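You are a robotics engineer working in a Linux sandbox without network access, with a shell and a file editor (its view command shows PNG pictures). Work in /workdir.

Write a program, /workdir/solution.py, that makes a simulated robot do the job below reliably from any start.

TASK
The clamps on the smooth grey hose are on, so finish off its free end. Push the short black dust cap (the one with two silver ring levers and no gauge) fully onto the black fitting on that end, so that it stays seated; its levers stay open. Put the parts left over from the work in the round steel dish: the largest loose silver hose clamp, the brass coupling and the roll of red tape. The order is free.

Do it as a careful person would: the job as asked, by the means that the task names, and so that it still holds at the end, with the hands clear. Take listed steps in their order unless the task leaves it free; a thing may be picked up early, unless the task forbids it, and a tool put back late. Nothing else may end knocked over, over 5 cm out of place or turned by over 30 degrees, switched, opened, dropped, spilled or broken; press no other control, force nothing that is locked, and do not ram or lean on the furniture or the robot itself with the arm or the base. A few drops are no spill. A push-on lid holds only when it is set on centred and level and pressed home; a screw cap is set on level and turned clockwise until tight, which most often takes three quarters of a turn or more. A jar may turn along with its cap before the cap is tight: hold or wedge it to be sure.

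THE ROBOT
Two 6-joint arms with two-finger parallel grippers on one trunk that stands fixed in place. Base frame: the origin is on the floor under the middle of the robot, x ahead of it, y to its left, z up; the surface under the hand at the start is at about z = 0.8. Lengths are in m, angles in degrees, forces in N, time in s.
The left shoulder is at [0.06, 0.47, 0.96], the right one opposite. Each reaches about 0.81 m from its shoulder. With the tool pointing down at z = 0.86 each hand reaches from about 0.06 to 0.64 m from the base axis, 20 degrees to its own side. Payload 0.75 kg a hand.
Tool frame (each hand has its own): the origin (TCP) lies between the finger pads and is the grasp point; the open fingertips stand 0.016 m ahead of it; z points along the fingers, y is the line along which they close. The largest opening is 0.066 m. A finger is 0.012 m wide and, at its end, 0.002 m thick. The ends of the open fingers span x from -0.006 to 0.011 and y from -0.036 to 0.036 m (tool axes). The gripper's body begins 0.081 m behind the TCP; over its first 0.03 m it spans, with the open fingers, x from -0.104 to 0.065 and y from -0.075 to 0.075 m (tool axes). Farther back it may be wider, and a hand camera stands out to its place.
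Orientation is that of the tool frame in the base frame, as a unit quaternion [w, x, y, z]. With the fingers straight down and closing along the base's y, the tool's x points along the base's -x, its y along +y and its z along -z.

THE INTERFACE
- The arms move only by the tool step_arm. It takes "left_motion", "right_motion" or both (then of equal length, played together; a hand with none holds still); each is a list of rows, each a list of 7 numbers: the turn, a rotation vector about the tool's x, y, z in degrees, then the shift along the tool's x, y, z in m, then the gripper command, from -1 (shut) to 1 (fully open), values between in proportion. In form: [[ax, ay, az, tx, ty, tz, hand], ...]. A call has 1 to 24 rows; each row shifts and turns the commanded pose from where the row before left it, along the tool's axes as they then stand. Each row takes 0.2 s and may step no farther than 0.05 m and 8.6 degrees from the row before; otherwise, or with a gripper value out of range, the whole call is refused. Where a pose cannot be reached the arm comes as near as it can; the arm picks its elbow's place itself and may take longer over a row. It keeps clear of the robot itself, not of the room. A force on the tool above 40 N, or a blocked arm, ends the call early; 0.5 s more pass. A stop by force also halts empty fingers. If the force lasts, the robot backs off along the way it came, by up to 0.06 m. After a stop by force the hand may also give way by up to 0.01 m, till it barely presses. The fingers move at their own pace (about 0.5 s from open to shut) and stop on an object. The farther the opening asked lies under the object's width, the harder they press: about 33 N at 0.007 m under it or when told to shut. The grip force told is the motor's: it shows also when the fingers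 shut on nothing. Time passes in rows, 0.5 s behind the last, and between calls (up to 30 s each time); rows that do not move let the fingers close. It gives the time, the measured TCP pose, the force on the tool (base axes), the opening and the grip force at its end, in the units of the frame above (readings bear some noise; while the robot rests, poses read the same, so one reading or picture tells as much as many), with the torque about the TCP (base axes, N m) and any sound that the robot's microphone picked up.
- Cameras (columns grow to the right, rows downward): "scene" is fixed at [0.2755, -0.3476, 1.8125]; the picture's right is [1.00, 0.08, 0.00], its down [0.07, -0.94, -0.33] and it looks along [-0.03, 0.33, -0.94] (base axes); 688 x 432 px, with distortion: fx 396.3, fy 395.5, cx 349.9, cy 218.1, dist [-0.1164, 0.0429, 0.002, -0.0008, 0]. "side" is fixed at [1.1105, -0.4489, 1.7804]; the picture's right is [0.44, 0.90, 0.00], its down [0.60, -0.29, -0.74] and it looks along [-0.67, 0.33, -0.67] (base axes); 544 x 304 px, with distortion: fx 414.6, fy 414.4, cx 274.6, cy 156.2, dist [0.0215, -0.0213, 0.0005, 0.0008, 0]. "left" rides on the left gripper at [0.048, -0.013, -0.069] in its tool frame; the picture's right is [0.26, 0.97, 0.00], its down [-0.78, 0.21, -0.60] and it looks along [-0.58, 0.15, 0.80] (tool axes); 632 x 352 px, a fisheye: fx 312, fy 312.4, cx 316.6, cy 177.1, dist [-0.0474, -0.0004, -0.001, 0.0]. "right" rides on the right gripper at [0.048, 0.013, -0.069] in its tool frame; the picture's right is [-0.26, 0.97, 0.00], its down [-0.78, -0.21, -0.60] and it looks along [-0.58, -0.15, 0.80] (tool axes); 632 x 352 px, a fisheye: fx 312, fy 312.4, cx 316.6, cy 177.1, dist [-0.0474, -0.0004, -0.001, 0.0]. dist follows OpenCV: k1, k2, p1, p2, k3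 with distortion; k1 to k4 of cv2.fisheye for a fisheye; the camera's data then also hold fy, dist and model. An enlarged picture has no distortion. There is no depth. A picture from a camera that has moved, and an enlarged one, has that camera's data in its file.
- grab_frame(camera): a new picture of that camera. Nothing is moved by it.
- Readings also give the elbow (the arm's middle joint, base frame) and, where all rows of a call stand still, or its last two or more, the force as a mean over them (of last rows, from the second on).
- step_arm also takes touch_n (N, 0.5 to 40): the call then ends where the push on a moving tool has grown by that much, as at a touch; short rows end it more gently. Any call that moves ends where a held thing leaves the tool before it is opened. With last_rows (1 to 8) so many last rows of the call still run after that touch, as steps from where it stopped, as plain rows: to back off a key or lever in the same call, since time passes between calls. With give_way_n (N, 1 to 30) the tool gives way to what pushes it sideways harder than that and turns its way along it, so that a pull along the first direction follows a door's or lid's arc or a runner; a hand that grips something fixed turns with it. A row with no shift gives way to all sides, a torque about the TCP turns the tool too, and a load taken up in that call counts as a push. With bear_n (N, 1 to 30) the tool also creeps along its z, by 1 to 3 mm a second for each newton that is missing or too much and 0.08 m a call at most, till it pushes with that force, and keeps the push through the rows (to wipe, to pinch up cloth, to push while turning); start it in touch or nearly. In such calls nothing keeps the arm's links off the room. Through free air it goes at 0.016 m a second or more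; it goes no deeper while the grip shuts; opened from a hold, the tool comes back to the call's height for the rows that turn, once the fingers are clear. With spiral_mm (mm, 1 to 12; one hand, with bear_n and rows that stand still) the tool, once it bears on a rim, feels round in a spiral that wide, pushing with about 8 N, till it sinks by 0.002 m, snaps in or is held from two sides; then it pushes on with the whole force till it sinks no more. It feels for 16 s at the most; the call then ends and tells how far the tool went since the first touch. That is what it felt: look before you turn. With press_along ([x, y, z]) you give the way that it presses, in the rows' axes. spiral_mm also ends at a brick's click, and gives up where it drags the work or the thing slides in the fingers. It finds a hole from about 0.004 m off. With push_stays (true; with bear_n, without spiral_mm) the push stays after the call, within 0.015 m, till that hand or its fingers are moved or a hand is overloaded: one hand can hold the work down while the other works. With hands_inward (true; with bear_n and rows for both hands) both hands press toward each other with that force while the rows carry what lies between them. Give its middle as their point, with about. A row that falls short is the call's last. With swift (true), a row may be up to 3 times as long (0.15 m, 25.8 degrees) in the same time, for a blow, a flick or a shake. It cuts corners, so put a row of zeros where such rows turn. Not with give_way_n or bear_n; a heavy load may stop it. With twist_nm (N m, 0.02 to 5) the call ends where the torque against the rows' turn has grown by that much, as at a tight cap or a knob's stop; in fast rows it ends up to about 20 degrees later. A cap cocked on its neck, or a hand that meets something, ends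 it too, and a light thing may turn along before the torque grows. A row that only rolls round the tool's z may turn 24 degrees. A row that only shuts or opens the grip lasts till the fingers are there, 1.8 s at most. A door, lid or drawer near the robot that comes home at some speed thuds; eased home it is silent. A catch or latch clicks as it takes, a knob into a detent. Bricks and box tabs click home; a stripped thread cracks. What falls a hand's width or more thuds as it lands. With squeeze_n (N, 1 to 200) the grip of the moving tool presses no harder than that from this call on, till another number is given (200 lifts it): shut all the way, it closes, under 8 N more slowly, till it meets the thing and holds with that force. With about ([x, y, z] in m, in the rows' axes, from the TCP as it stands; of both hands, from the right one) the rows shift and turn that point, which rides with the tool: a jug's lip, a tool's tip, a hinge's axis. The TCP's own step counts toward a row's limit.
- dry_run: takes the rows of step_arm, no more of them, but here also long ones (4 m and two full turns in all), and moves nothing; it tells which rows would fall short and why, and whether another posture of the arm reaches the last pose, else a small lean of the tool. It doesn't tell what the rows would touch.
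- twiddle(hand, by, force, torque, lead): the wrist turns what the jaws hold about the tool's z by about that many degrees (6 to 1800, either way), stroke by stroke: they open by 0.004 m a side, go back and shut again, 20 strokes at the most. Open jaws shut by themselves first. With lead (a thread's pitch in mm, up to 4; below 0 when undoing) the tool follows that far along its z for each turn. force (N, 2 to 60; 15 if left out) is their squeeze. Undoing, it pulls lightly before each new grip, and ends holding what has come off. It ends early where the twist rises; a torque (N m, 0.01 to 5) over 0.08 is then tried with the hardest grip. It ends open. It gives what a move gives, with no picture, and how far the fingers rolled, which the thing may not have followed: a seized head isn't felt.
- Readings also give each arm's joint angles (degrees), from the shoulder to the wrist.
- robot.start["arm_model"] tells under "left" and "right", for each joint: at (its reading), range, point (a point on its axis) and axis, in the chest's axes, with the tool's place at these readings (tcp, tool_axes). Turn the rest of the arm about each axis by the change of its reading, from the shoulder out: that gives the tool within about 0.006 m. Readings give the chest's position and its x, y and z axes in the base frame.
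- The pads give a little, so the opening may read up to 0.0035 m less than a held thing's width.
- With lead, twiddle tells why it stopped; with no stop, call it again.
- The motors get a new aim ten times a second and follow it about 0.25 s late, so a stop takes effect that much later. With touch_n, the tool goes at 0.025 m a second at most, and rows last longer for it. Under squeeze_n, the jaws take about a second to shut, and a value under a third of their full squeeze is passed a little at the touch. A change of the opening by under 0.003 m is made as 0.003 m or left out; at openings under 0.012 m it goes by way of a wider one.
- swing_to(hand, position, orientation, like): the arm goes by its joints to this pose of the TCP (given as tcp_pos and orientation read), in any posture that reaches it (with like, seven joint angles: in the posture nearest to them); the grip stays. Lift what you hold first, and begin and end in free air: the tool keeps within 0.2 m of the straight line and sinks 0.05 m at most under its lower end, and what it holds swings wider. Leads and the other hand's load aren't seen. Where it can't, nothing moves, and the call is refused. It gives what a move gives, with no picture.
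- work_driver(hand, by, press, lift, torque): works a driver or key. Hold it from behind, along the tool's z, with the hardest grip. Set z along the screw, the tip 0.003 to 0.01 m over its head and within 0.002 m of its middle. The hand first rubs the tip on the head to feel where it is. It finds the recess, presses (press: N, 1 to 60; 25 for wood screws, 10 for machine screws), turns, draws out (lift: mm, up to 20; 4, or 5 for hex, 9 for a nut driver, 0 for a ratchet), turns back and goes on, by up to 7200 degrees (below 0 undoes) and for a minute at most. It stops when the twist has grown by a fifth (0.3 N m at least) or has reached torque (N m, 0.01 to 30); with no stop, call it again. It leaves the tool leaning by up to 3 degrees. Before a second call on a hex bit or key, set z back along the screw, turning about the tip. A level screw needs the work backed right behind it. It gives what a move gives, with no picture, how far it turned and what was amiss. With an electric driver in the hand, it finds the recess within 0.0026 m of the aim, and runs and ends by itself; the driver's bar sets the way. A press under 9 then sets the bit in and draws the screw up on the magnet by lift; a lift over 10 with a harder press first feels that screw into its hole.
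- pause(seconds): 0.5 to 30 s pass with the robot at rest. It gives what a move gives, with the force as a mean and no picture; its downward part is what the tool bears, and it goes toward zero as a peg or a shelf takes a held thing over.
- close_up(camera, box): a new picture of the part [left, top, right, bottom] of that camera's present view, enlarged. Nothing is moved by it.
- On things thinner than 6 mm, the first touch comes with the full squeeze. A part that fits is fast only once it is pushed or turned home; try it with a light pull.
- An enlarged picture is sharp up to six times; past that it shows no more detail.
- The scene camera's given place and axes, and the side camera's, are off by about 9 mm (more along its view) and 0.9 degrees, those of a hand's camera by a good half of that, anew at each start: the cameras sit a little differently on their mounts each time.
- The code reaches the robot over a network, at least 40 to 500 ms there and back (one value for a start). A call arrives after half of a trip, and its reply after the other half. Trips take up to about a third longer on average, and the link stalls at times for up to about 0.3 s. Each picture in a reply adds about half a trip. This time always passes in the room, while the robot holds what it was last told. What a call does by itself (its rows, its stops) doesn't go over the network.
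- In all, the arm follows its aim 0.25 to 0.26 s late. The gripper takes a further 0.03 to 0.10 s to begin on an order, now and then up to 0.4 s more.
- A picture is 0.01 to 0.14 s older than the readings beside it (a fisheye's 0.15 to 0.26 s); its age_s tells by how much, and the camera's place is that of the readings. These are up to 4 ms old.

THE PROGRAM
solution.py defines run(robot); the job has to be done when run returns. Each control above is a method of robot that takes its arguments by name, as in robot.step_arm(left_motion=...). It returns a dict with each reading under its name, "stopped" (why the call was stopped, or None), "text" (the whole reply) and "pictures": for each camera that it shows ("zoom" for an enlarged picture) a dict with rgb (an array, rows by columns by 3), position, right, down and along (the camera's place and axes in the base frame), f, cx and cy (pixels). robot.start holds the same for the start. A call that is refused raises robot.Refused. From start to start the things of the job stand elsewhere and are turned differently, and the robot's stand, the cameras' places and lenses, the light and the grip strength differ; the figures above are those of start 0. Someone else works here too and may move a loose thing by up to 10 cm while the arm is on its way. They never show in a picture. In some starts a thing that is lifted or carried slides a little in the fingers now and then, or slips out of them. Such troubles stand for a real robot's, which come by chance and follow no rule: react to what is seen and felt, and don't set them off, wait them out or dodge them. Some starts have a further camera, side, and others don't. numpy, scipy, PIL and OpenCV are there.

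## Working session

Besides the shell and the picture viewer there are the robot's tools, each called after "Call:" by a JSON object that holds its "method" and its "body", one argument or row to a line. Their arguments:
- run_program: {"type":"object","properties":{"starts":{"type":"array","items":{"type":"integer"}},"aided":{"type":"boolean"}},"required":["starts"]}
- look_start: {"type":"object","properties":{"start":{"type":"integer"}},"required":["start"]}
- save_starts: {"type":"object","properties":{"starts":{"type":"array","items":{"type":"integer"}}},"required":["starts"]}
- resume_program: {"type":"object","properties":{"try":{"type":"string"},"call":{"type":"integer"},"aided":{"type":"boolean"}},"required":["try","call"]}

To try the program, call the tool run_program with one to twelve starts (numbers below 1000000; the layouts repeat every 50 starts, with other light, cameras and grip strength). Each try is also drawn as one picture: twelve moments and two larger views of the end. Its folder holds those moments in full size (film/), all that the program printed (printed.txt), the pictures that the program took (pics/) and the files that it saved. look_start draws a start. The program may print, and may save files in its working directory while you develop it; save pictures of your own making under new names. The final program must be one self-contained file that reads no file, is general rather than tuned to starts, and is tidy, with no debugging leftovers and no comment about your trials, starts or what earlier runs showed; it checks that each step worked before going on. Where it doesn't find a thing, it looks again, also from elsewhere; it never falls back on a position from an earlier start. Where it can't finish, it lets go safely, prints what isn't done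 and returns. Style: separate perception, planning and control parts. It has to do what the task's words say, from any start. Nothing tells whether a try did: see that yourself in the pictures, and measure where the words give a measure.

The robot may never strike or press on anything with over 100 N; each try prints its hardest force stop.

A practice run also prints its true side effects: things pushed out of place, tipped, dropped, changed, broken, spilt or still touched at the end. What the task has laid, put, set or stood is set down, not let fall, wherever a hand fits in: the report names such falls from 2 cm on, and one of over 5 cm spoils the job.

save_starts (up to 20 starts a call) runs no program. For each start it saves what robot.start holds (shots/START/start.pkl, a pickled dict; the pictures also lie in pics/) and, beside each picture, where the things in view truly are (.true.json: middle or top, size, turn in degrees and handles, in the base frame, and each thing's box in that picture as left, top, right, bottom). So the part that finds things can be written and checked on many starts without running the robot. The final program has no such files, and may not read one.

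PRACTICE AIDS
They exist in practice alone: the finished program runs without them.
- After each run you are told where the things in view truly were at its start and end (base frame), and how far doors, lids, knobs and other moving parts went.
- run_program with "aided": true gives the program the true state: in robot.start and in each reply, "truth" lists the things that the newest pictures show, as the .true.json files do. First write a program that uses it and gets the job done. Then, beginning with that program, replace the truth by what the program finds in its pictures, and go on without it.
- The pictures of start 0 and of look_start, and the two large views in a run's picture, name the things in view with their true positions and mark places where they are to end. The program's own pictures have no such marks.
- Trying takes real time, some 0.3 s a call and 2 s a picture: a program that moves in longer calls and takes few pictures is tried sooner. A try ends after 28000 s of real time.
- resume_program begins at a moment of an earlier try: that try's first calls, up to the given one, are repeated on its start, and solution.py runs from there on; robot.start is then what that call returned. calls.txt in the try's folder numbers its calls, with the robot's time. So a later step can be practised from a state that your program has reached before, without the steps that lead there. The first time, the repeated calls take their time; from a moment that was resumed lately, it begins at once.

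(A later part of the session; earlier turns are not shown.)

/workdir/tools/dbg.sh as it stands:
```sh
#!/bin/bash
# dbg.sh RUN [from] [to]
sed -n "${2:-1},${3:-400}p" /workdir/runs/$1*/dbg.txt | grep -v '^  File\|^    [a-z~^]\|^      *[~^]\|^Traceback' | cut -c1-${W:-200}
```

```bash
cd /workdir && cat src/55_sight.py src/60_handling.py src/90_main.py
```

```text
# ---------------------------------------------------------------------------
# Control: looking, and keeping track of where things lie
# ---------------------------------------------------------------------------

class Sight:
    """Takes pictures and keeps the last seen pose of each thing on the bench."""

    TILES = [((0.16, y, BENCH), (0.68, y + 0.46, BENCH)) for y in (-0.46, -0.21, 0.04)]

    def __init__(self, rig):
        self.rig = rig
        self.places = {}

    def calibrate(self, arm):
        """Finds how the hand's camera sits, by the fingers in its picture; its place is least sure along its view."""
        view, fingers = self.rig.picture(arm.name), fingers_model(arm.width)
        guesses = [arm.pose.shifted(depth * unit(arm.pose.p - view.pose.p)) for depth in mm(0, -9, 9, -17, 17)]
        fits = [EdgeFitter(fingers, view, guess, (4, 3, 4.5, 0.5, 0.5, 0.5)).solve(8) for guess in guesses]
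        seen, score = max(fits, key=lambda fit: fit[1])
        if score > 0.2:
            arm.mount_error = arm.mount_error @ arm.pose.inv() @ seen

    def possible(self, kind, points):
        """Whether the thing, still to be dealt with, may be at these points."""
        left, right = (apart(points, arm.shoulder) for arm in (self.rig.left, self.rig.right))
        if kind is FITTING:
            return right < 0.58
        outside = apart(points, self.places[DISH].p) > 0.07 if kind is not DISH and DISH in self.places else True
        return (np.minimum(left, right) < 0.7) & outside

    def search(self, tops, kinds):
        """Enters the best match of each kind in these top views; gives the kinds not found."""
        for kind in kinds:
            pose, score = max((top.find(kind.looks, partial(self.possible, kind)) for top in tops), key=lambda f: f[1])
            self.places.pop(kind, None)
            if score >= kind.least_match:
                self.places[kind] = pose @ kind.rest
        return [kind for kind in kinds if kind not in self.places]

    def survey(self, camera, kinds):
        """Searches the whole bench with a fixed camera."""
        tops = [TopView(self.rig.close_up(camera, list(product(*zip(low, high)))), low, high)
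                for low, high in self.TILES]
        return self.search(tops, kinds)

    def top_view(self, arm, middle, radius):
        hidden = [(pose @ part.pose)(part.corners) for part, pose in arm.fingers()
                  if isinstance(part, Prism) and part.weight]
        return TopView(self.rig.picture(arm.name), middle - radius, middle + radius, hidden)

    def spot(self, arm, kind):
        """Finds a thing with a hand's camera near where it was last seen, and its neighbours with it."""
        last = self.places[kind]
        top = self.top_view(arm, last.p, 0.22)

        def near(other, radius):
            pose, score = top.find(other.looks, lambda points: self.possible(other, points)
                                   & (apart(points, self.places[other].p) < radius))
            return pose @ other.rest if score >= other.least_match else None

        found = near(kind, 0.15)
        if found is None:
            raise Mishap(f"the {kind.name} is not where it was seen")
        shift = (found.p - last.p) * (1, 1, 0) * (apart(found.p, last.p) < 0.045)
        for other in (CAP, *LEFTOVERS):
            if other is not kind and other in self.places and apart(self.places[other].p, found.p) < 0.2:
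                self.places[other] = near(other, 0.12) or self.places[other].shifted(shift)
        self.places[kind] = found

    def match(self, arm, kind, parts, guess, spreads, others, least):
        """The pose of a model near a guess, from an enlarged picture."""
        others = arm.fingers() + [(part, pose) for other, pose in others for part in other.parts]
        for widening in (1, 2):
            spreads = widening * np.array(spreads, float)
            points = guess(Outline(parts, guess, self.rig.lens(arm.name), others).points)[::5]
            if len(points) < 5:
                break
            margin = ball(np.zeros(3), (4 + 1.5 * spreads[:3].max()) * MM)
            view = self.rig.close_up(arm.name, np.concatenate(points[:, None] + margin))
            pose, score = kind.fitter(parts, view, guess, spreads, others).solve()
            if score >= least:
                return pose
        raise Mishap(f"the {arm.name} hand lost sight of the {kind.name}")

    def fit(self, arm, kind, guess, spreads, others=()):
        return self.match(arm, kind, kind.parts, guess, spreads, others, kind.least_fit)

    def fit_held(self, arm, holder, guess, spreads, others=(), least=0.2):
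        """The pose of the other hand's load, fitted together with that hand's fingers."""
        kind = holder.load.kind
        parts = kind.parts + placed(fingers_model(holder.width), holder.load.held.inv())
        return self.match(arm, kind, parts, guess, spreads, others, least)

    def refit_load(self, arm, spreads, others=()):
        """Looks how the load has slid and turned in the fingers; the spreads are in the tool's axes."""
        load = arm.load
        moved = self.match(arm, load.kind, placed(load.kind.parts, load.held), arm.pose, spreads, others,
                           load.kind.least_fit)
        load.held = arm.pose.inv() @ moved @ load.held

    def obstacles(self, but):
        return footprints({kind: pose for kind, pose in self.places.items() if kind is not but})


# ---------------------------------------------------------------------------
# Control: taking things and setting them down
# ---------------------------------------------------------------------------

CARRY_HEIGHT = BENCH + 0.115


class Handler:
    """Finds loose things, takes them off the bench and sets them down."""

    # Height over the hold, the spreads of the look before (mm, degrees), and how near the hand has to come.
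    STAGES = ((0.03, 8, 4, 0.004), (0.01, 3, 2, 0.003), (0.0, 3, 2, 0.002))

    def __init__(self, rig, sight):
        self.rig, self.sight = rig, sight
        self.contents = {}
        self.vacated = []

    def rise(self, arm):
        """Draws the hand back along its fingers, and up to where it may travel."""
        if arm.pose.p[2] < CARRY_HEIGHT - 0.02:
            clear = backed(arm.aim, 0.045)
            high = clear.shifted(max(CARRY_HEIGHT - clear.p[2], 0) * UP)
            self.rig.move(arm, within_reach(arm, clear), within_reach(arm, high), pace=0.018)

    def park(self, *arms):
        away = [arm for arm in arms if arm.aim.gap_to(parked(arm))[0] > 0.03]
        for arm in away:
            self.rise(arm)
        if away:
            self.rig.travel({arm: parked(arm) for arm in away})

    def look_round(self, wanted, optional=()):
        """Surveys the bench; what is wanted and not seen is looked for again from elsewhere."""
        rig, sight = self.rig, self.sight
        self.park(*(arm for arm in rig.arms.values() if not arm.has(CAP)))
        missing = [kind for kind in KINDS if kind in (*wanted, *optional) and not rig.left.has(kind)]
        for camera in rig.fixed_cameras():
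            missing = [kind for kind in sight.survey(camera, missing) if kind in wanted] if missing else []
        for arm, y in product(rig.arms.values(), (0.28, 0.08)):
            if missing and not arm.load:
                middle = np.array([0.4, y * arm.side, BENCH])
                rig.set_opening(arm, FULL_OPENING)
                rig.travel({arm: lookout(arm, middle, 0.09, 0.26)})
                missing = sight.search([sight.top_view(arm, middle, 0.3)], missing)
                self.park(arm)

    def inspect(self, arm, kind):
        """Goes and looks where exactly a thing lies."""
        if kind not in self.sight.places:
            raise Mishap(f"the {kind.name} was not found")
        self.rise(arm)
        self.rig.set_opening(arm, FULL_OPENING)
        point = self.sight.places[kind].p
        # The hose ends beside a wall, so the hand keeps back from there.
        goal = lookout(arm, point + mm(0, 10, 0), 0.12) if kind is FITTING else lookout(arm, point)
        self.rig.travel({arm: goal})
        self.sight.spot(arm, kind)

    def ease_off(self, arm):
        """Lifts the hand a little where its fingers press on the bench."""
        for _ in range(4):
            if arm.force[2] > 12:
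                self.rig.move(arm, arm.aim.shifted(0.004 * UP))

    def close_on(self, arm, kind, hold):
        """Comes down on a thing in stages, looking at each, and shuts the fingers on it; after a miss, deeper."""
        pose, short = self.sight.places[kind], 0.0
        for attempt in range(3):
            for height, spread, tilt, within in self.STAGES:
                pose = self.sight.fit(arm, kind, pose, (spread,) * 3 + (tilt, tilt, kind.yaw_spread * tilt / 4))
                goal = backed(pose @ hold.hand, height or short)
                self.rig.lead(arm, goal, within, 4 if height else 12)
            self.ease_off(arm)
            arrived = arm.pose.gap_to(goal)[0] < 0.004 * (1 + attempt)
            if arrived and self.rig.shut(arm, hold.widths):
                break
            short += -0.0025 if arrived else 0.0007
        else:
            raise Mishap(f"the {arm.name} hand missed the {kind.name}")
        held = arm.pose.inv() @ pose
        arm.load = Load(kind, held.shifted((0, -held(hold.hand.p)[1], 0)), arm.width, [arm.pose])

    def take(self, arm, kind, hold):
        self.rig.set_opening(arm, hold.opening)
        self.rig.travel({arm: within_reach(arm, backed(self.sight.places[kind] @ hold.hand, 0.065))})
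        self.close_on(arm, kind, hold)
        self.vacated.append(kind.cylinders(self.sight.places.pop(kind)))
        self.rise(arm)

    def let_go(self, arm, wider):
        width, arm.load = arm.load.width, None
        self.rig.set_opening(arm, min(width + wider, FULL_OPENING))

    def lower(self, arm, goal, leeway=0.008):
        """Lowers the load until it rests; tells whether that is within the leeway of the goal's height."""
        self.rig.travel({arm: within_reach(arm, goal.shifted(0.065 * UP))})
        for height in (0.03, 0.012, 0.0):
            with suppress(Stopped):
                self.rig.lead(arm, goal.shifted(height * UP), 0.0025, 3)
            if arm.pose.p[2] > goal.p[2] + height + leeway:
                return False
        return True

    def leave(self, arm, wider):
        """Lets the load go and draws back; gives the pose that it was left in."""
        pose = arm.carried()
        self.let_go(arm, wider)
        self.rise(arm)
        return pose

    def put_on_bench(self, arm, goal):
        kind = arm.load.kind
        if not self.lower(arm, goal, leeway=0.012):
            raise Mishap(f"something is under the {kind.name}")
        pose = self.leave(arm, 0.014)
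        self.sight.places[kind] = frame(np.r_[pose.p[:2], BENCH], pose.R[:, 0] * (1, 1, 0)) @ kind.rest

    def put_back(self, arm):
        """Sets the load down where it was taken."""
        self.rise(arm)
        self.lower(arm, arm.load.trail[0])
        self.leave(arm, 0.014)

    def relay(self, giver, taker, kind, wanted):
        """Sets a thing where the taker can get a wanted hold on it; tells whether there is a way to."""
        sight = self.sight
        bench = np.concatenate([sight.obstacles(but=FITTING), *self.vacated])
        plan = plan_relay(giver, taker, kind, sight.places[kind], wanted, bench, sight.obstacles(but=kind))
        if plan:
            hold, there = plan
            self.take(giver, kind, hold)
            self.put_on_bench(giver, (there @ giver.load.held.inv()).shifted(-0.002 * UP))
        return bool(plan)

    def fetch(self, arm, kind, wanted):
        """Gets a thing into this hand by a wanted hold; where it lies badly for that, it is first set elsewhere."""
        rig, sight = self.rig, self.sight
        if kind not in sight.places:
            raise Mishap(f"the {kind.name} was not found")
        worker = plan_worker(arm, rig.other(arm), kind, sight.places[kind], wanted, sight.obstacles(but=kind))
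        for _ in range(4):
            self.park(rig.other(worker))
            self.inspect(worker, kind)
            holds = plan_holds(arm, wanted, sight.places[kind], sight.obstacles(but=kind))
            if holds and worker is arm:
                return self.take(arm, kind, holds[0])
            worker = arm if self.relay(worker, arm, kind, wanted) else rig.other(worker)
        raise Mishap(f"the {kind.name} is out of reach")

    def find_dish(self, arm):
        """Goes to the dish and looks where that stands now."""
        sight = self.sight
        for _ in range(3):
            if DISH in sight.places:
                self.rig.travel({arm: lookout(arm, sight.places[DISH].p, 0.025, 0.14)})
                load = [(arm.load.kind, arm.carried())] if arm.load else []
                with suppress(Mishap):
                    sight.places[DISH] = sight.fit(arm, DISH, sight.places[DISH], (18, 18, 6, 2, 2, 1), others=load)
                    return sight.places[DISH]
            self.look_round([DISH])
        raise Mishap("the dish was not found")

    def look_in_dish(self, kinds):
        """Looks whether and where these leftovers lie in the dish."""
        arm = self.rig.left
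        self.rig.set_opening(arm, FULL_OPENING)
        middle = self.find_dish(arm).p * (1, 1, 0)
        for kind in kinds:
            spread = 6 if kind in self.contents else 20
            guess = self.contents.pop(kind, Pose((0, 0, BENCH + DISH_FLOOR))).shifted(middle)
            others = [(other, pose.shifted(middle)) for other, pose in self.contents.items()]
            with suppress(Mishap):
                pose = self.sight.fit(arm, kind, guess, (spread, spread, 3, 3, 3, 2 * spread), others=others)
                if apart(pose.p, middle) < 0.06:
                    self.contents[kind] = pose.shifted(-middle)

    def put_in_dish(self, arm):
        """Sets the load in the dish. That stands level, so the tilt it is seen with is an error of the readings."""
        kind = arm.load.kind
        for retries in (1, 0):
            dish = levelled(self.find_dish(arm), arm.pose.p)
            goal = plan_drop(arm, arm.load, dish, self.contents)
            if goal is None:
                raise Mishap("the dish is out of reach")
            if self.lower(arm, goal) or not retries:
                break
            self.rise(arm)
        self.contents[kind] = self.leave(arm, 0.012).shifted(-dish.p * (1, 1, 0))

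    def stow(self, kind):
        """Puts a leftover in the dish."""
        if kind in self.sight.places:
            self.fetch(self.rig.left, kind, HOLDS[kind])
            self.put_in_dish(self.rig.left)
        self.look_in_dish([kind])
        if kind not in self.contents:
            raise Mishap(f"the {kind.name} is not seen in the dish")


# ---------------------------------------------------------------------------
# The job
# ---------------------------------------------------------------------------

class Job:
    """Runs the steps, tries again after a mishap and reports what is left undone."""

    PASSES, ATTEMPTS = 2, 3

    def __init__(self, robot):
        self.rig = Rig(robot)
        self.sight = Sight(self.rig)
        self.handler = Handler(self.rig, self.sight)
        self.capper = Capper(self.rig, self.sight, self.handler)

    def undone(self):
        leftovers = [kind for kind in LEFTOVERS if kind not in self.handler.contents]
        return leftovers if self.capper.done() else leftovers + [CAP]

    def persist(self, step, *arguments):
        """Runs a step of tidying up, once more where it is stopped."""
        for _ in range(2):
            with suppress(Mishap):
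                return step(*arguments)

    def empty_hands(self, keep_cap):
        left, right = self.rig.left, self.rig.right
        self.persist(self.capper.withdraw)
        for arm in (right, left):
            if arm is left and arm.has(CAP):
                if not keep_cap:
                    self.persist(self.capper.put_cap_down)
            elif arm.load:
                self.persist(self.handler.put_back, arm)

    def attempt(self, kind, look):
        """One try at a leftover or the cap; tells whether it worked."""
        try:
            if look:
                needed = [kind, FITTING] if kind is CAP else [kind]
                unknown = [fixture for fixture in (DISH, FITTING) if fixture not in self.sight.places]
                self.handler.look_round(needed + unknown, self.undone())
            if kind is CAP:
                self.capper.fit_cap()
            else:
                self.handler.stow(kind)
            return True
        except Mishap as mishap:
            print(f"While dealing with the {kind.name}: {mishap}.")
            self.empty_hands(keep_cap=True)
            return False

    def do(self):
        for arm in self.rig.arms.values():
            self.persist(self.sight.calibrate, arm)
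        look = True
        for _ in range(self.PASSES):
            for kind in self.undone():
                for _ in range(self.ATTEMPTS):
                    look = not self.attempt(kind, look or kind not in self.sight.places and not self.rig.left.load)
                    if not look:
                        break
            self.empty_hands(keep_cap=False)
            self.persist(self.handler.park, self.rig.right)
            self.persist(self.handler.look_in_dish, list(self.handler.contents))
            look = True
            if not self.undone():
                break
        self.persist(self.handler.park, self.rig.left, self.rig.right)
        for kind in self.undone():
            print(f"Not done: the {kind.name} is not", "seated on the fitting." if kind is CAP else "seen in the dish.")


def run(robot):
    Job(robot).do()
```

```bash
cd /workdir && for s in 308 318 337; do echo == $s; W=170 tools/dbg.sh 040_start$s 0 30 | head -42; done
```

```text
== 308
== 318
== 337sed: -e expression #1, char 5: invalid usage of line address 0
sed: -e expression #1, char 5: invalid usage of line address 0
sed: -e expression #1, char 5: invalid usage of line address 0
```

```bash
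cd /workdir && cat tools/dbg.sh; for s in 308 318 337; do echo == $s; W=170 tools/dbg.sh 040_start$s 1 16 ; done
```

```text
#!/bin/bash
# dbg.sh RUN [from] [to]
sed -n "${2:-1},${3:-400}p" /workdir/runs/$1*/dbg.txt | grep -v '^  File\|^    [a-z~^]\|^      *[~^]\|^Traceback' | cut -c1-${W:-200}
== 308
  fit1  score 0.48 moved [  5.9  -4.4 -11.9] [-0.1  0.3 -0.1] at [0.273 0.078 1.1  ] yaw -179.9 pitch 0.7
  fit2  score 0.48 moved [ 0.9 -3.  -4.6] [-0.1  0.3 -0.1] at [0.273 0.078 1.1  ] yaw -179.9 pitch 0.7
  fit3  score 0.23 moved [ 4.5 -5.5  0.5] [ 0.   0.2 -0.4] at [0.279 0.079 1.08 ] yaw -179.6 pitch 0.5
  fit4  score 0.48 moved [-3.6 -1.7  1.9] [-0.1  0.4 -0.1] at [0.273 0.078 1.1  ] yaw -179.9 pitch 0.7
  fit5  score 0.18 moved [ 5.6  3.5 -2.3] [-0.2  0.1  0.1] at [0.282 0.089 1.077] yaw 179.9 pitch 0.4
  fit6  score 0.52 moved [-0.1  2.   3.6] [ 0.3  0.1 -0.1] at [ 0.322 -0.145  1.024] yaw -179.8 pitch 0.6
  fit7  score 0.52 moved [-5.1  0.8 10.9] [ 0.3  0.1 -0.1] at [ 0.322 -0.145  1.024] yaw -179.8 pitch 0.6
  fit8  score 0.52 moved [ 4.9  3.3 -3.8] [ 0.3  0.1 -0.1] at [ 0.322 -0.145  1.024] yaw -179.8 pitch 0.6
  fit9  score 0.30 moved [-5.1  1.6  4. ] [0.1 0.2 0.3] at [ 0.318 -0.143  1.038] yaw 179.8 pitch 0.6
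  fit10  score 0.52 moved [  9.3   4.4 -10.4] [ 0.3  0.1 -0.1] at [ 0.322 -0.145  1.024] yaw -179.8 pitch 0.6
[2] look_round [coupling dish fitting] [coupling clamp tape cap]
     [6] search: {dish: 0.97, fitting: 0.92, cap: 0.91, coupling: 1.0, clamp: 0.84, tape: 1.0} dish(0.396 0.222 0.800 y0 p0) fitting(0.511 -0.262 0.821 y136 p5) cap(0.394
[6] stow coupling
[6] inspect L coupling
     [8] spot: {coupling: 0.99, cap: 0.78}(0.290 0.086 0.800 y130 p0)
  fit11  score 0.90 moved [ 4.1 -4.4 -1.2] [ 2.1  0.5 -1. ] at [0.291 0.092 0.799] yaw 129.0 pitch -0.5
== 318
  fit1  score 0.43 moved [  8.7  -1.6 -10.1] [-0.3  0.1 -0. ] at [0.31  0.154 1.063] yaw -179.8 pitch 0.5
  fit2  score 0.43 moved [ 3.7 -0.1 -2.8] [-0.3  0.1 -0. ] at [0.31  0.154 1.063] yaw -179.8 pitch 0.5
  fit3  score 0.21 moved [ 9.6 -5.9 -4.4] [-0.2 -0.1 -1.3] at [0.314 0.151 1.05 ] yaw -178.6 pitch 0.2
  fit4  score 0.43 moved [-0.8  1.1  3.7] [-0.3  0.1 -0. ] at [0.31  0.154 1.063] yaw -179.8 pitch 0.5
  fit5  score 0.18 moved [ 8.7 -9.4  0.5] [ 0.1 -0.   0.1] at [0.319 0.149 1.038] yaw -180.0 pitch 0.3
  fit6  score 0.57 moved [  3.3   0.6 -10. ] [ 0.1 -0.2  0.7] at [ 0.317 -0.15   1.038] yaw 179.4 pitch 0.2
  fit7  score 0.57 moved [-1.7 -0.6 -2.7] [ 0.1 -0.2  0.7] at [ 0.317 -0.15   1.038] yaw 179.4 pitch 0.2
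  fit8  score 0.26 moved [1.6 1.4 2.1] [-0.1 -0.2  1.1] at [ 0.324 -0.151  1.018] yaw 179.0 pitch 0.2
  fit9  score 0.57 moved [-6.2 -1.7  3.9] [ 0.1 -0.2  0.7] at [ 0.317 -0.15   1.038] yaw 179.4 pitch 0.2
  fit10  score 0.25 moved [ 6.5  1.8 -2.7] [ 0.  -0.4 -0.5] at [ 0.323 -0.152  1.017] yaw -179.3 pitch -0.1
[2] look_round [coupling dish fitting] [coupling clamp tape cap]
     [6] search: {dish: 0.98, fitting: 0.93, cap: 0.93, coupling: 1.0, clamp: 0.86, tape: 0.99} dish(0.349 0.291 0.800 y0 p0) fitting(0.472 -0.246 0.821 y136 p5) cap(0.35
[6] stow coupling
[6] inspect L coupling
     [8] spot: {coupling: 0.99, cap: 0.69, clamp: 0.34, tape: 0.35}(0.308 0.099 0.800 y160 p0)
  fit11  score 0.95 moved [-2.7  7.7 -6.1] [-0.3 -3.3 -5.8] at [0.308 0.09  0.794] yaw 154.2 pitch 3.3
== 337
  fit1  score 0.49 moved [-1.2 -4.2  5.8] [ 0.1 -0.2 -0.1] at [0.306 0.178 1.068] yaw -179.8 pitch 0.3
  fit2  score 0.49 moved [-6.2 -2.8 13.1] [ 0.1 -0.2 -0.1] at [0.306 0.178 1.068] yaw -179.8 pitch 0.3
  fit3  score 0.49 moved [ 3.8 -5.6 -1.5] [ 0.1 -0.2 -0.1] at [0.306 0.178 1.068] yaw -179.8 pitch 0.3
  fit4  score 0.23 moved [-4.1 -1.7  0.3] [ 0.3 -0.1  0.3] at [0.3   0.177 1.088] yaw 179.8 pitch 0.4
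  fit5  score 0.49 moved [ 8.3 -6.9 -8. ] [ 0.1 -0.2 -0.1] at [0.306 0.178 1.068] yaw -179.8 pitch 0.3
  fit6  score 0.58 moved [  4.7   0.7 -12.5] [ 0.5 -0.5  0.6] at [ 0.28  -0.06   1.108] yaw 179.5 pitch -0.1
  fit7  score 0.57 moved [-0.3 -0.6 -5.1] [ 0.5 -0.5  0.6] at [ 0.28  -0.06   1.108] yaw 179.5 pitch -0.1
  fit8  score 0.23 moved [ 3.1  1.4 -0.6] [ 0.2 -0.6  0.7] at [ 0.286 -0.06   1.088] yaw 179.4 pitch -0.1
  fit9  score 0.58 moved [-4.8 -1.7  1.4] [ 0.5 -0.5  0.6] at [ 0.28  -0.06   1.108] yaw 179.6 pitch -0.1
  fit10  score 0.22 moved [ 6.2 -5.9 -7.7] [ 0.4 -0.7  0.1] at [ 0.287 -0.069  1.089] yaw -180.0 pitch -0.2
[2] look_round [coupling dish fitting] [coupling clamp tape cap]
     [6] search: {dish: 0.98, fitting: 0.92, cap: 0.92, coupling: 1.0, clamp: 0.83, tape: 0.98} dish(0.380 0.297 0.800 y0 p0) fitting(0.476 -0.263 0.821 y136 p5) cap(0.35
[6] stow coupling
[6] inspect L coupling
     [8] spot: {coupling: 0.99, cap: 0.41, clamp: 0.58}(0.396 0.161 0.800 y170 p0)
  fit11  score 0.91 moved [-2.  -2.7 -3.9] [ 1.  -2.1  1.3] at [0.398 0.164 0.796] yaw 171.3 pitch 2.1
```

```bash
cd /workdir && for s in 308 318 337; do echo == $s; W=150 tools/dbg.sh 040_start$s 16 48 ; done; grep -c "lost sight" runs/03[4-7]*/printed.txt
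```

```text
== 308
  fit11  score 0.90 moved [ 4.1 -4.4 -1.2] [ 2.1  0.5 -1. ] at [0.291 0.092 0.799] yaw 129.0 pitch -0.5
  fit12  score 0.07 moved [ -5.7 -15.5  -3.7] [ 1.7 -0.9  5.6] at [0.306 0.097 0.795] yaw 134.6 pitch 0.7
  fit13  score 0.27 moved [-11.9 -22.   -7.6] [ 4.7  0.4 24.7] at [0.315 0.096 0.791] yaw 153.7 pitch 1.1
   MISHAP in close_on the left hand lost sight of the brass coupling
While dealing with the brass coupling: the left hand lost sight of the brass coupling.
[14] look_round [coupling] [coupling clamp tape cap]
     [19] search: {cap: 0.92, coupling: 1.0, clamp: 0.84, tape: 1.0} dish(0.396 0.222 0.800 y0 p0) fitting(0.511 -0.262 0.821 y136 p5) cap(0.394 -0.02
[19] stow coupling
[19] inspect L coupling
     [21] spot: {coupling: 0.99, cap: 0.8, clamp: 0.74}(0.353 0.063 0.800 y130 p0)
  fit14  score 0.81 moved [ 2.6 -7.4 -1.6] [ 0.4 -0.5  1. ] at [0.357 0.069 0.798] yaw 131.0 pitch 0.5
  fit15  score 0.84 moved [ 0.  -3.7  0.6] [0.3 0.  0.7] at [0.36  0.072 0.799] yaw 131.7 pitch 0.4
  fit16  score 0.89 moved [ 1.  -1.7  2.5] [ 0.5 -0.2 -1.9] at [0.361 0.074 0.801] yaw 129.8 pitch 0.6
     [35] close_on: L p[0.374 0.058 0.821] off[-2.  3. -7.] w28.3 q[52. 42. 72.  1. 67.  1.] s0.524 lean 1 twist 2 err [ 0.3  0.  -0.9] fz5
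  fit17  score 0.71 moved [-4.5 -1.2  1. ] [-3.6  3.1 -0. ] at [0.392 0.221 0.801] yaw -0.1 pitch -3.1
     [45] lower: True(0.421 0.212 0.834 y60 p0)[-0.5  0.4 -1.4]
     [46] let_go: L p[0.42  0.212 0.833] off[-2.  1. -6.] w40.3 q[ 36.  28.  95.  -0.  57. -84.] s0.449
     [47] put_in_dish: coupling(0.032 0.000 0.814 y60 p0)
  fit18  score 0.63 moved [-0.2 -0.2 -0. ] [ 0.2  0.1 -0. ] at [0.392 0.221 0.801] yaw -0.1 pitch -3.2
  fit19  score 0.79 moved [3.6 2.2 3.8] [0.2 0.5 2.5] at [0.423 0.226 0.817] yaw 62.5 pitch -0.3
     [51] look_in_dish: coupling(0.031 0.005 0.817 y62 p-0)
[51] stow clamp
[51] inspect L clamp
     [53] spot: {clamp: 0.86, cap: 0.49}(0.490 0.010 0.800 y-135 p0)
  fit20  score 0.61 moved [-11.2   2.3  14.2] [ 2.2 -3.5  4.5] at [0.499 0.016 0.814] yaw -130.6 pitch 3.6
  fit21  score 0.61 moved [-3.6 -0.4 -2.3] [ 0.   0.5 -2.2] at [0.501 0.019 0.812] yaw -132.8 pitch 3.0
  fit22  score 0.60 moved [-0.7 -0.   0.4] [-0.  -0.   1.8] at [0.502 0.02  0.812] yaw -131.0 pitch 3.1
     [63] close_on: L p[0.503 0.028 0.832] off[-0. -1. -4.] w41.3 q[ 36.  52.  59.  37.  54. -73.] s0.554 lean 36 twist -55 err [0.1 0.  0.1] fz3
  fit23  score 0.54 moved [-0.8  0.9 -0.4] [ 0.3  0.2 -0. ] at [0.391 0.222 0.801] yaw -0.1 pitch -3.4
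     [72] lower: True(0.385 0.194 0.849 y-110 p-10)[-0.4 -1.5  0.9]
     [73] let_go: L p[0.385 0.194 0.847] off[-2.  2. -7.] w53.2 q[ 44.  26.  96. -10.  63. 119.] s0.448
     [74] put_in_dish: coupling(0.031 0.005 0.817 y62 p-0) clamp(-0.014 -0.038 0.828 y28 p-17)
  fit24  score 0.62 moved [ 0.6 -0.8  0. ] [-0.2 -0.2 -0. ] at [0.391 0.221 0.801] yaw -0.1 pitch -3.2
== 318
  fit11  score 0.95 moved [-2.7  7.7 -6.1] [-0.3 -3.3 -5.8] at [0.308 0.09  0.794] yaw 154.2 pitch 3.3
  fit12  score 0.13 moved [ -9.3 -14.6  -4.1] [ 1.2 -1.5  3.7] at [0.323 0.1   0.789] yaw 157.9 pitch 4.8
  fit13  score 0.25 moved [-24.7 -20.9 -12.8] [ 3.2 -2.5  4. ] at [0.339 0.099 0.78 ] yaw 158.1 pitch 5.9
   MISHAP in close_on the left hand lost sight of the brass coupling
While dealing with the brass coupling: the left hand lost sight of the brass coupling.
[14] look_round [coupling] [coupling clamp tape cap]
     [19] search: {cap: 0.93, coupling: 1.0, clamp: 0.86, tape: 0.99} dish(0.349 0.291 0.800 y0 p0) fitting(0.472 -0.246 0.821 y136 p5) cap(0.353 -0.0
[19] stow coupling
[19] inspect L coupling
     [21] spot: {coupling: 1.0, cap: 0.45, clamp: 0.73, tape: 0.41}(0.366 0.100 0.800 y150 p0)
  fit14  score 0.92 moved [-3.4  3.5 -5.4] [ 0.9 -3.3  3.7] at [0.368 0.095 0.795] yaw 153.7 pitch 3.3
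  fit15  score 0.93 moved [-3.8  1.6  2.2] [-0.1 -0.2 -0.4] at [0.37  0.092 0.797] yaw 153.3 pitch 3.5
  fit16  score 0.85 moved [-2.3  0.   0.7] [-0.   0.5  0.2] at [0.373 0.091 0.797] yaw 153.5 pitch 3.0
     [29] close_on: L p[0.374 0.088 0.819] off[ 0.  1. -5.] w51.4 q[ 50.  39.  78.   2.  66. -68.] s0.507 lean 3 twist -67 err [ 0.7 -0.   0.4] fz5
  fit17  score 0.72 moved [-12.7   8.   -3.5] [2.2 6.4 0. ] at [0.336 0.299 0.797] yaw 0.1 pitch -6.4
     [37] lower: True(0.382 0.282 0.834 y160 p-0)[ 0.4 -0.6  0.1]
     [38] let_go: L p[0.382 0.282 0.834] off[-2.  2. -6.] w63.4 q[ 30.  17. 114.  -0.  49.  11.] s0.379
     [39] put_in_dish: coupling(0.028 -0.011 0.812 y-110 p-0)
  fit18  score 0.63 moved [-0.3 -0.1 -0.7] [-0.3 -0.8 -0. ] at [0.335 0.299 0.796] yaw 0.1 pitch -5.6
  fit19  score 0.70 moved [-3.  -0.7  3.5] [ 0.1  1.2 11.7] at [0.364 0.291 0.816] yaw -98.2 pitch -1.2
     [43] look_in_dish: coupling(0.029 -0.008 0.816 y-98 p-1)
[43] stow clamp
[43] inspect L clamp
     [45] spot: {clamp: 0.79, cap: 0.51}(0.441 0.106 0.800 y60 p0)
  fit20  score 0.65 moved [-1.6 -6.9  1.3] [ 5.4 -0.1  3.3] at [0.446 0.101 0.801] yaw 63.3 pitch 0.3
  fit21  score 0.67 moved [-1.4 -4.5  2.1] [ 0.2 -0.1 -0.8] at [0.45  0.097 0.803] yaw 62.5 pitch 0.3
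  fit22  score 0.66 moved [-0.6 -2.4 -0.3] [ 0.1  0.1 -0.3] at [0.452 0.096 0.802] yaw 62.2 pitch 0.2
     [54] close_on: L p[0.455 0.093 0.821] off[ 2.  1. -4.] w43.2 q[ 43.  53.  52.   2.  81. -35.] s0.569 lean 6 twist -35 err [0.8 0.  0.4] fz3
  fit23  score 0.57 moved [ 0.1  0.9 -0.8] [-0.   0.2  0. ] at [0.335 0.299 0.795] yaw 0.1 pitch -5.8
     [63] lower: True(0.324 0.265 0.831 y50 p-0)[ 0.9 -0.4  2. ]
     [64] let_go: L p[0.326 0.263 0.832] off[ -5.   5. -10.] w55.0 q[ 38.  12. 122.   0.  45. -93.] s0.343
     [65] put_in_dish: coupling(0.029 -0.008 0.816 y-98 p-1) clamp(-0.023 -0.028 0.814 y10 p0)
  fit24  score 0.65 moved [ 0.8 -0.9  0.2] [ 0.1 -0.2 -0. ] at [0.336 0.298 0.795] yaw 0.1 pitch -5.6
== 337
  fit11  score 0.91 moved [-2.  -2.7 -3.9] [ 1.  -2.1  1.3] at [0.398 0.164 0.796] yaw 171.3 pitch 2.1
  fit12  score 0.18 moved [ 12.8 -15.3  -3.7] [ 1.6  2.3 -5.5] at [0.388 0.181 0.793] yaw 165.8 pitch -0.4
  fit13  score 0.27 moved [ 22.3 -20.9 -15.4] [ 3.1  3.1 -8.9] at [0.379 0.187 0.781] yaw 162.5 pitch -1.4
   MISHAP in close_on the left hand lost sight of the brass coupling
While dealing with the brass coupling: the left hand lost sight of the brass coupling.
[14] look_round [coupling] [coupling clamp tape cap]
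     [19] search: {cap: 0.92, coupling: 1.0, clamp: 0.83, tape: 0.98} dish(0.380 0.297 0.800 y0 p0) fitting(0.476 -0.263 0.821 y136 p5) cap(0.357 -0.0
[19] stow coupling
[19] inspect L coupling
     [21] spot: {coupling: 0.99, clamp: 0.48}(0.350 0.195 0.800 y170 p0)
  fit14  score 0.92 moved [-2.4 -4.  -4.5] [ 1.  -1.9  0.7] at [0.353 0.199 0.796] yaw 170.6 pitch 1.9
  fit15  score 0.88 moved [ 2.  -0.9  2.3] [0.4 0.5 1.2] at [0.351 0.2   0.798] yaw 171.8 pitch 1.4
  fit16  score 0.87 moved [-1.1  0.5 -0.7] [-0.   0.5  0.4] at [0.352 0.199 0.797] yaw 172.3 pitch 0.9
     [30] close_on: L p[0.353 0.198 0.818] off[-3.  3. -6.] w51.2 q[ 42.  23. 108.   2.  50. -57.] s0.404 lean 2 twist -55 err [-0.2  0.  -1. ] fz5
  fit17  score 0.72 moved [39.1  5.2 -2.2] [ 0.3  0.8 -0. ] at [0.419 0.303 0.798] yaw 0.0 pitch -0.8
     [38] lower: True(0.451 0.291 0.833 y161 p-0)[0.2 0.  0. ]
     [39] let_go: L p[0.452 0.291 0.832] off[-4.  2. -6.] w63.2 q[25. 26. 99.  0. 55.  5.] s0.436
     [40] put_in_dish: coupling(0.028 -0.010 0.812 y-110 p-0)
  fit18  score 0.66 moved [-3.7  0.2  2.4] [ 0.1  0.8 -0. ] at [0.416 0.303 0.8  ] yaw 0.0 pitch -1.6
  fit19  score 0.91 moved [ 0.2  2.4 -0.6] [-0.3  1.3  2.6] at [0.446 0.292 0.812] yaw -107.8 pitch -1.3
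     [44] look_in_dish: coupling(0.030 -0.011 0.812 y-108 p-1)
[44] stow clamp
[44] inspect L clamp
     [46] spot: {clamp: 0.85, cap: 0.67}(0.497 0.058 0.800 y60 p0)
  fit20  score 0.62 moved [3.3 1.7 1.5] [ 0.3  0.4 -5.6] at [0.497 0.062 0.802] yaw 54.4 pitch -0.4
  fit21  score 0.62 moved [ 0.3 -0.8  0.7] [ 0.3 -0.2  0.4] at [0.498 0.062 0.802] yaw 54.8 pitch -0.2
  fit22  score 0.62 moved [ 0.3 -0.6 -0.6] [ 0.1 -0.2 -0. ] at [0.498 0.062 0.802] yaw 54.8 pitch -0.0
     [57] close_on: L p[0.499 0.062 0.821] off[-1.  1. -2.] w43.2 q[ 39.  52.  54.  13.  64. -51.] s0.564 lean 16 twist -46 err [ 1.   0.  -0.7] fz4
  fit23  score 0.61 moved [ 1.5  3.4 -0.7] [ 0.3 -0.1 -0. ] at [0.417 0.306 0.799] yaw 0.0 pitch -1.6
     [65] lower: True(0.396 0.274 0.836 y50 p-10)[0.6 0.1 1.4]
     [66] let_go: L p[0.396 0.274 0.837] off[-4.  2. -7.] w55.2 q[  26.   20.  108.   12.   55. -112.] s0.404
     [67] put_in_dish: coupling(0.030 -0.011 0.812 y-108 p-1) clamp(-0.023 -0.030 0.817 y10 p5)
  fit24  score 0.67 moved [ 1.8 -4.6 -0.2] [-0.4 -0.3 -0. ] at [0.419 0.302 0.799] yaw 0.0 pitch -1.3
runs/034_start118/printed.txt:6
runs/034_start119/printed.txt:0
runs/034_start121/printed.txt:0
runs/034_start122/printed.txt:0
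runs/034_start126/printed.txt:0
runs/034_start127/printed.txt:1
runs/034_start130/printed.txt:1
runs/034_start132/printed.txt:0
runs/034_start135/printed.txt:0
runs/034_start137/printed.txt:0
runs/034_start138/printed.txt:1
runs/034_start139/printed.txt:0
runs/035_start118/printed.txt:1
runs/035_start120/printed.txt:0
runs/035_start121/printed.txt:0
runs/035_start132/printed.txt:0
runs/036_start101/printed.txt:1
runs/036_start106/printed.txt:0
runs/036_start107/printed.txt:0
runs/036_start109/printed.txt:0
runs/036_start110/printed.txt:1
runs/036_start118/printed.txt:0
runs/036_start124/printed.txt:0
runs/036_start128/printed.txt:0
runs/036_start136/printed.txt:0
runs/037_start202/printed.txt:1
runs/037_start205/printed.txt:0
runs/037_start208/printed.txt:0
runs/037_start211/printed.txt:0
runs/037_start214/printed.txt:0
runs/037_start217/printed.txt:0
runs/037_start223/printed.txt:0
runs/037_start225/printed.txt:0
runs/037_start231/printed.txt:0
runs/037_start233/printed.txt:0
```

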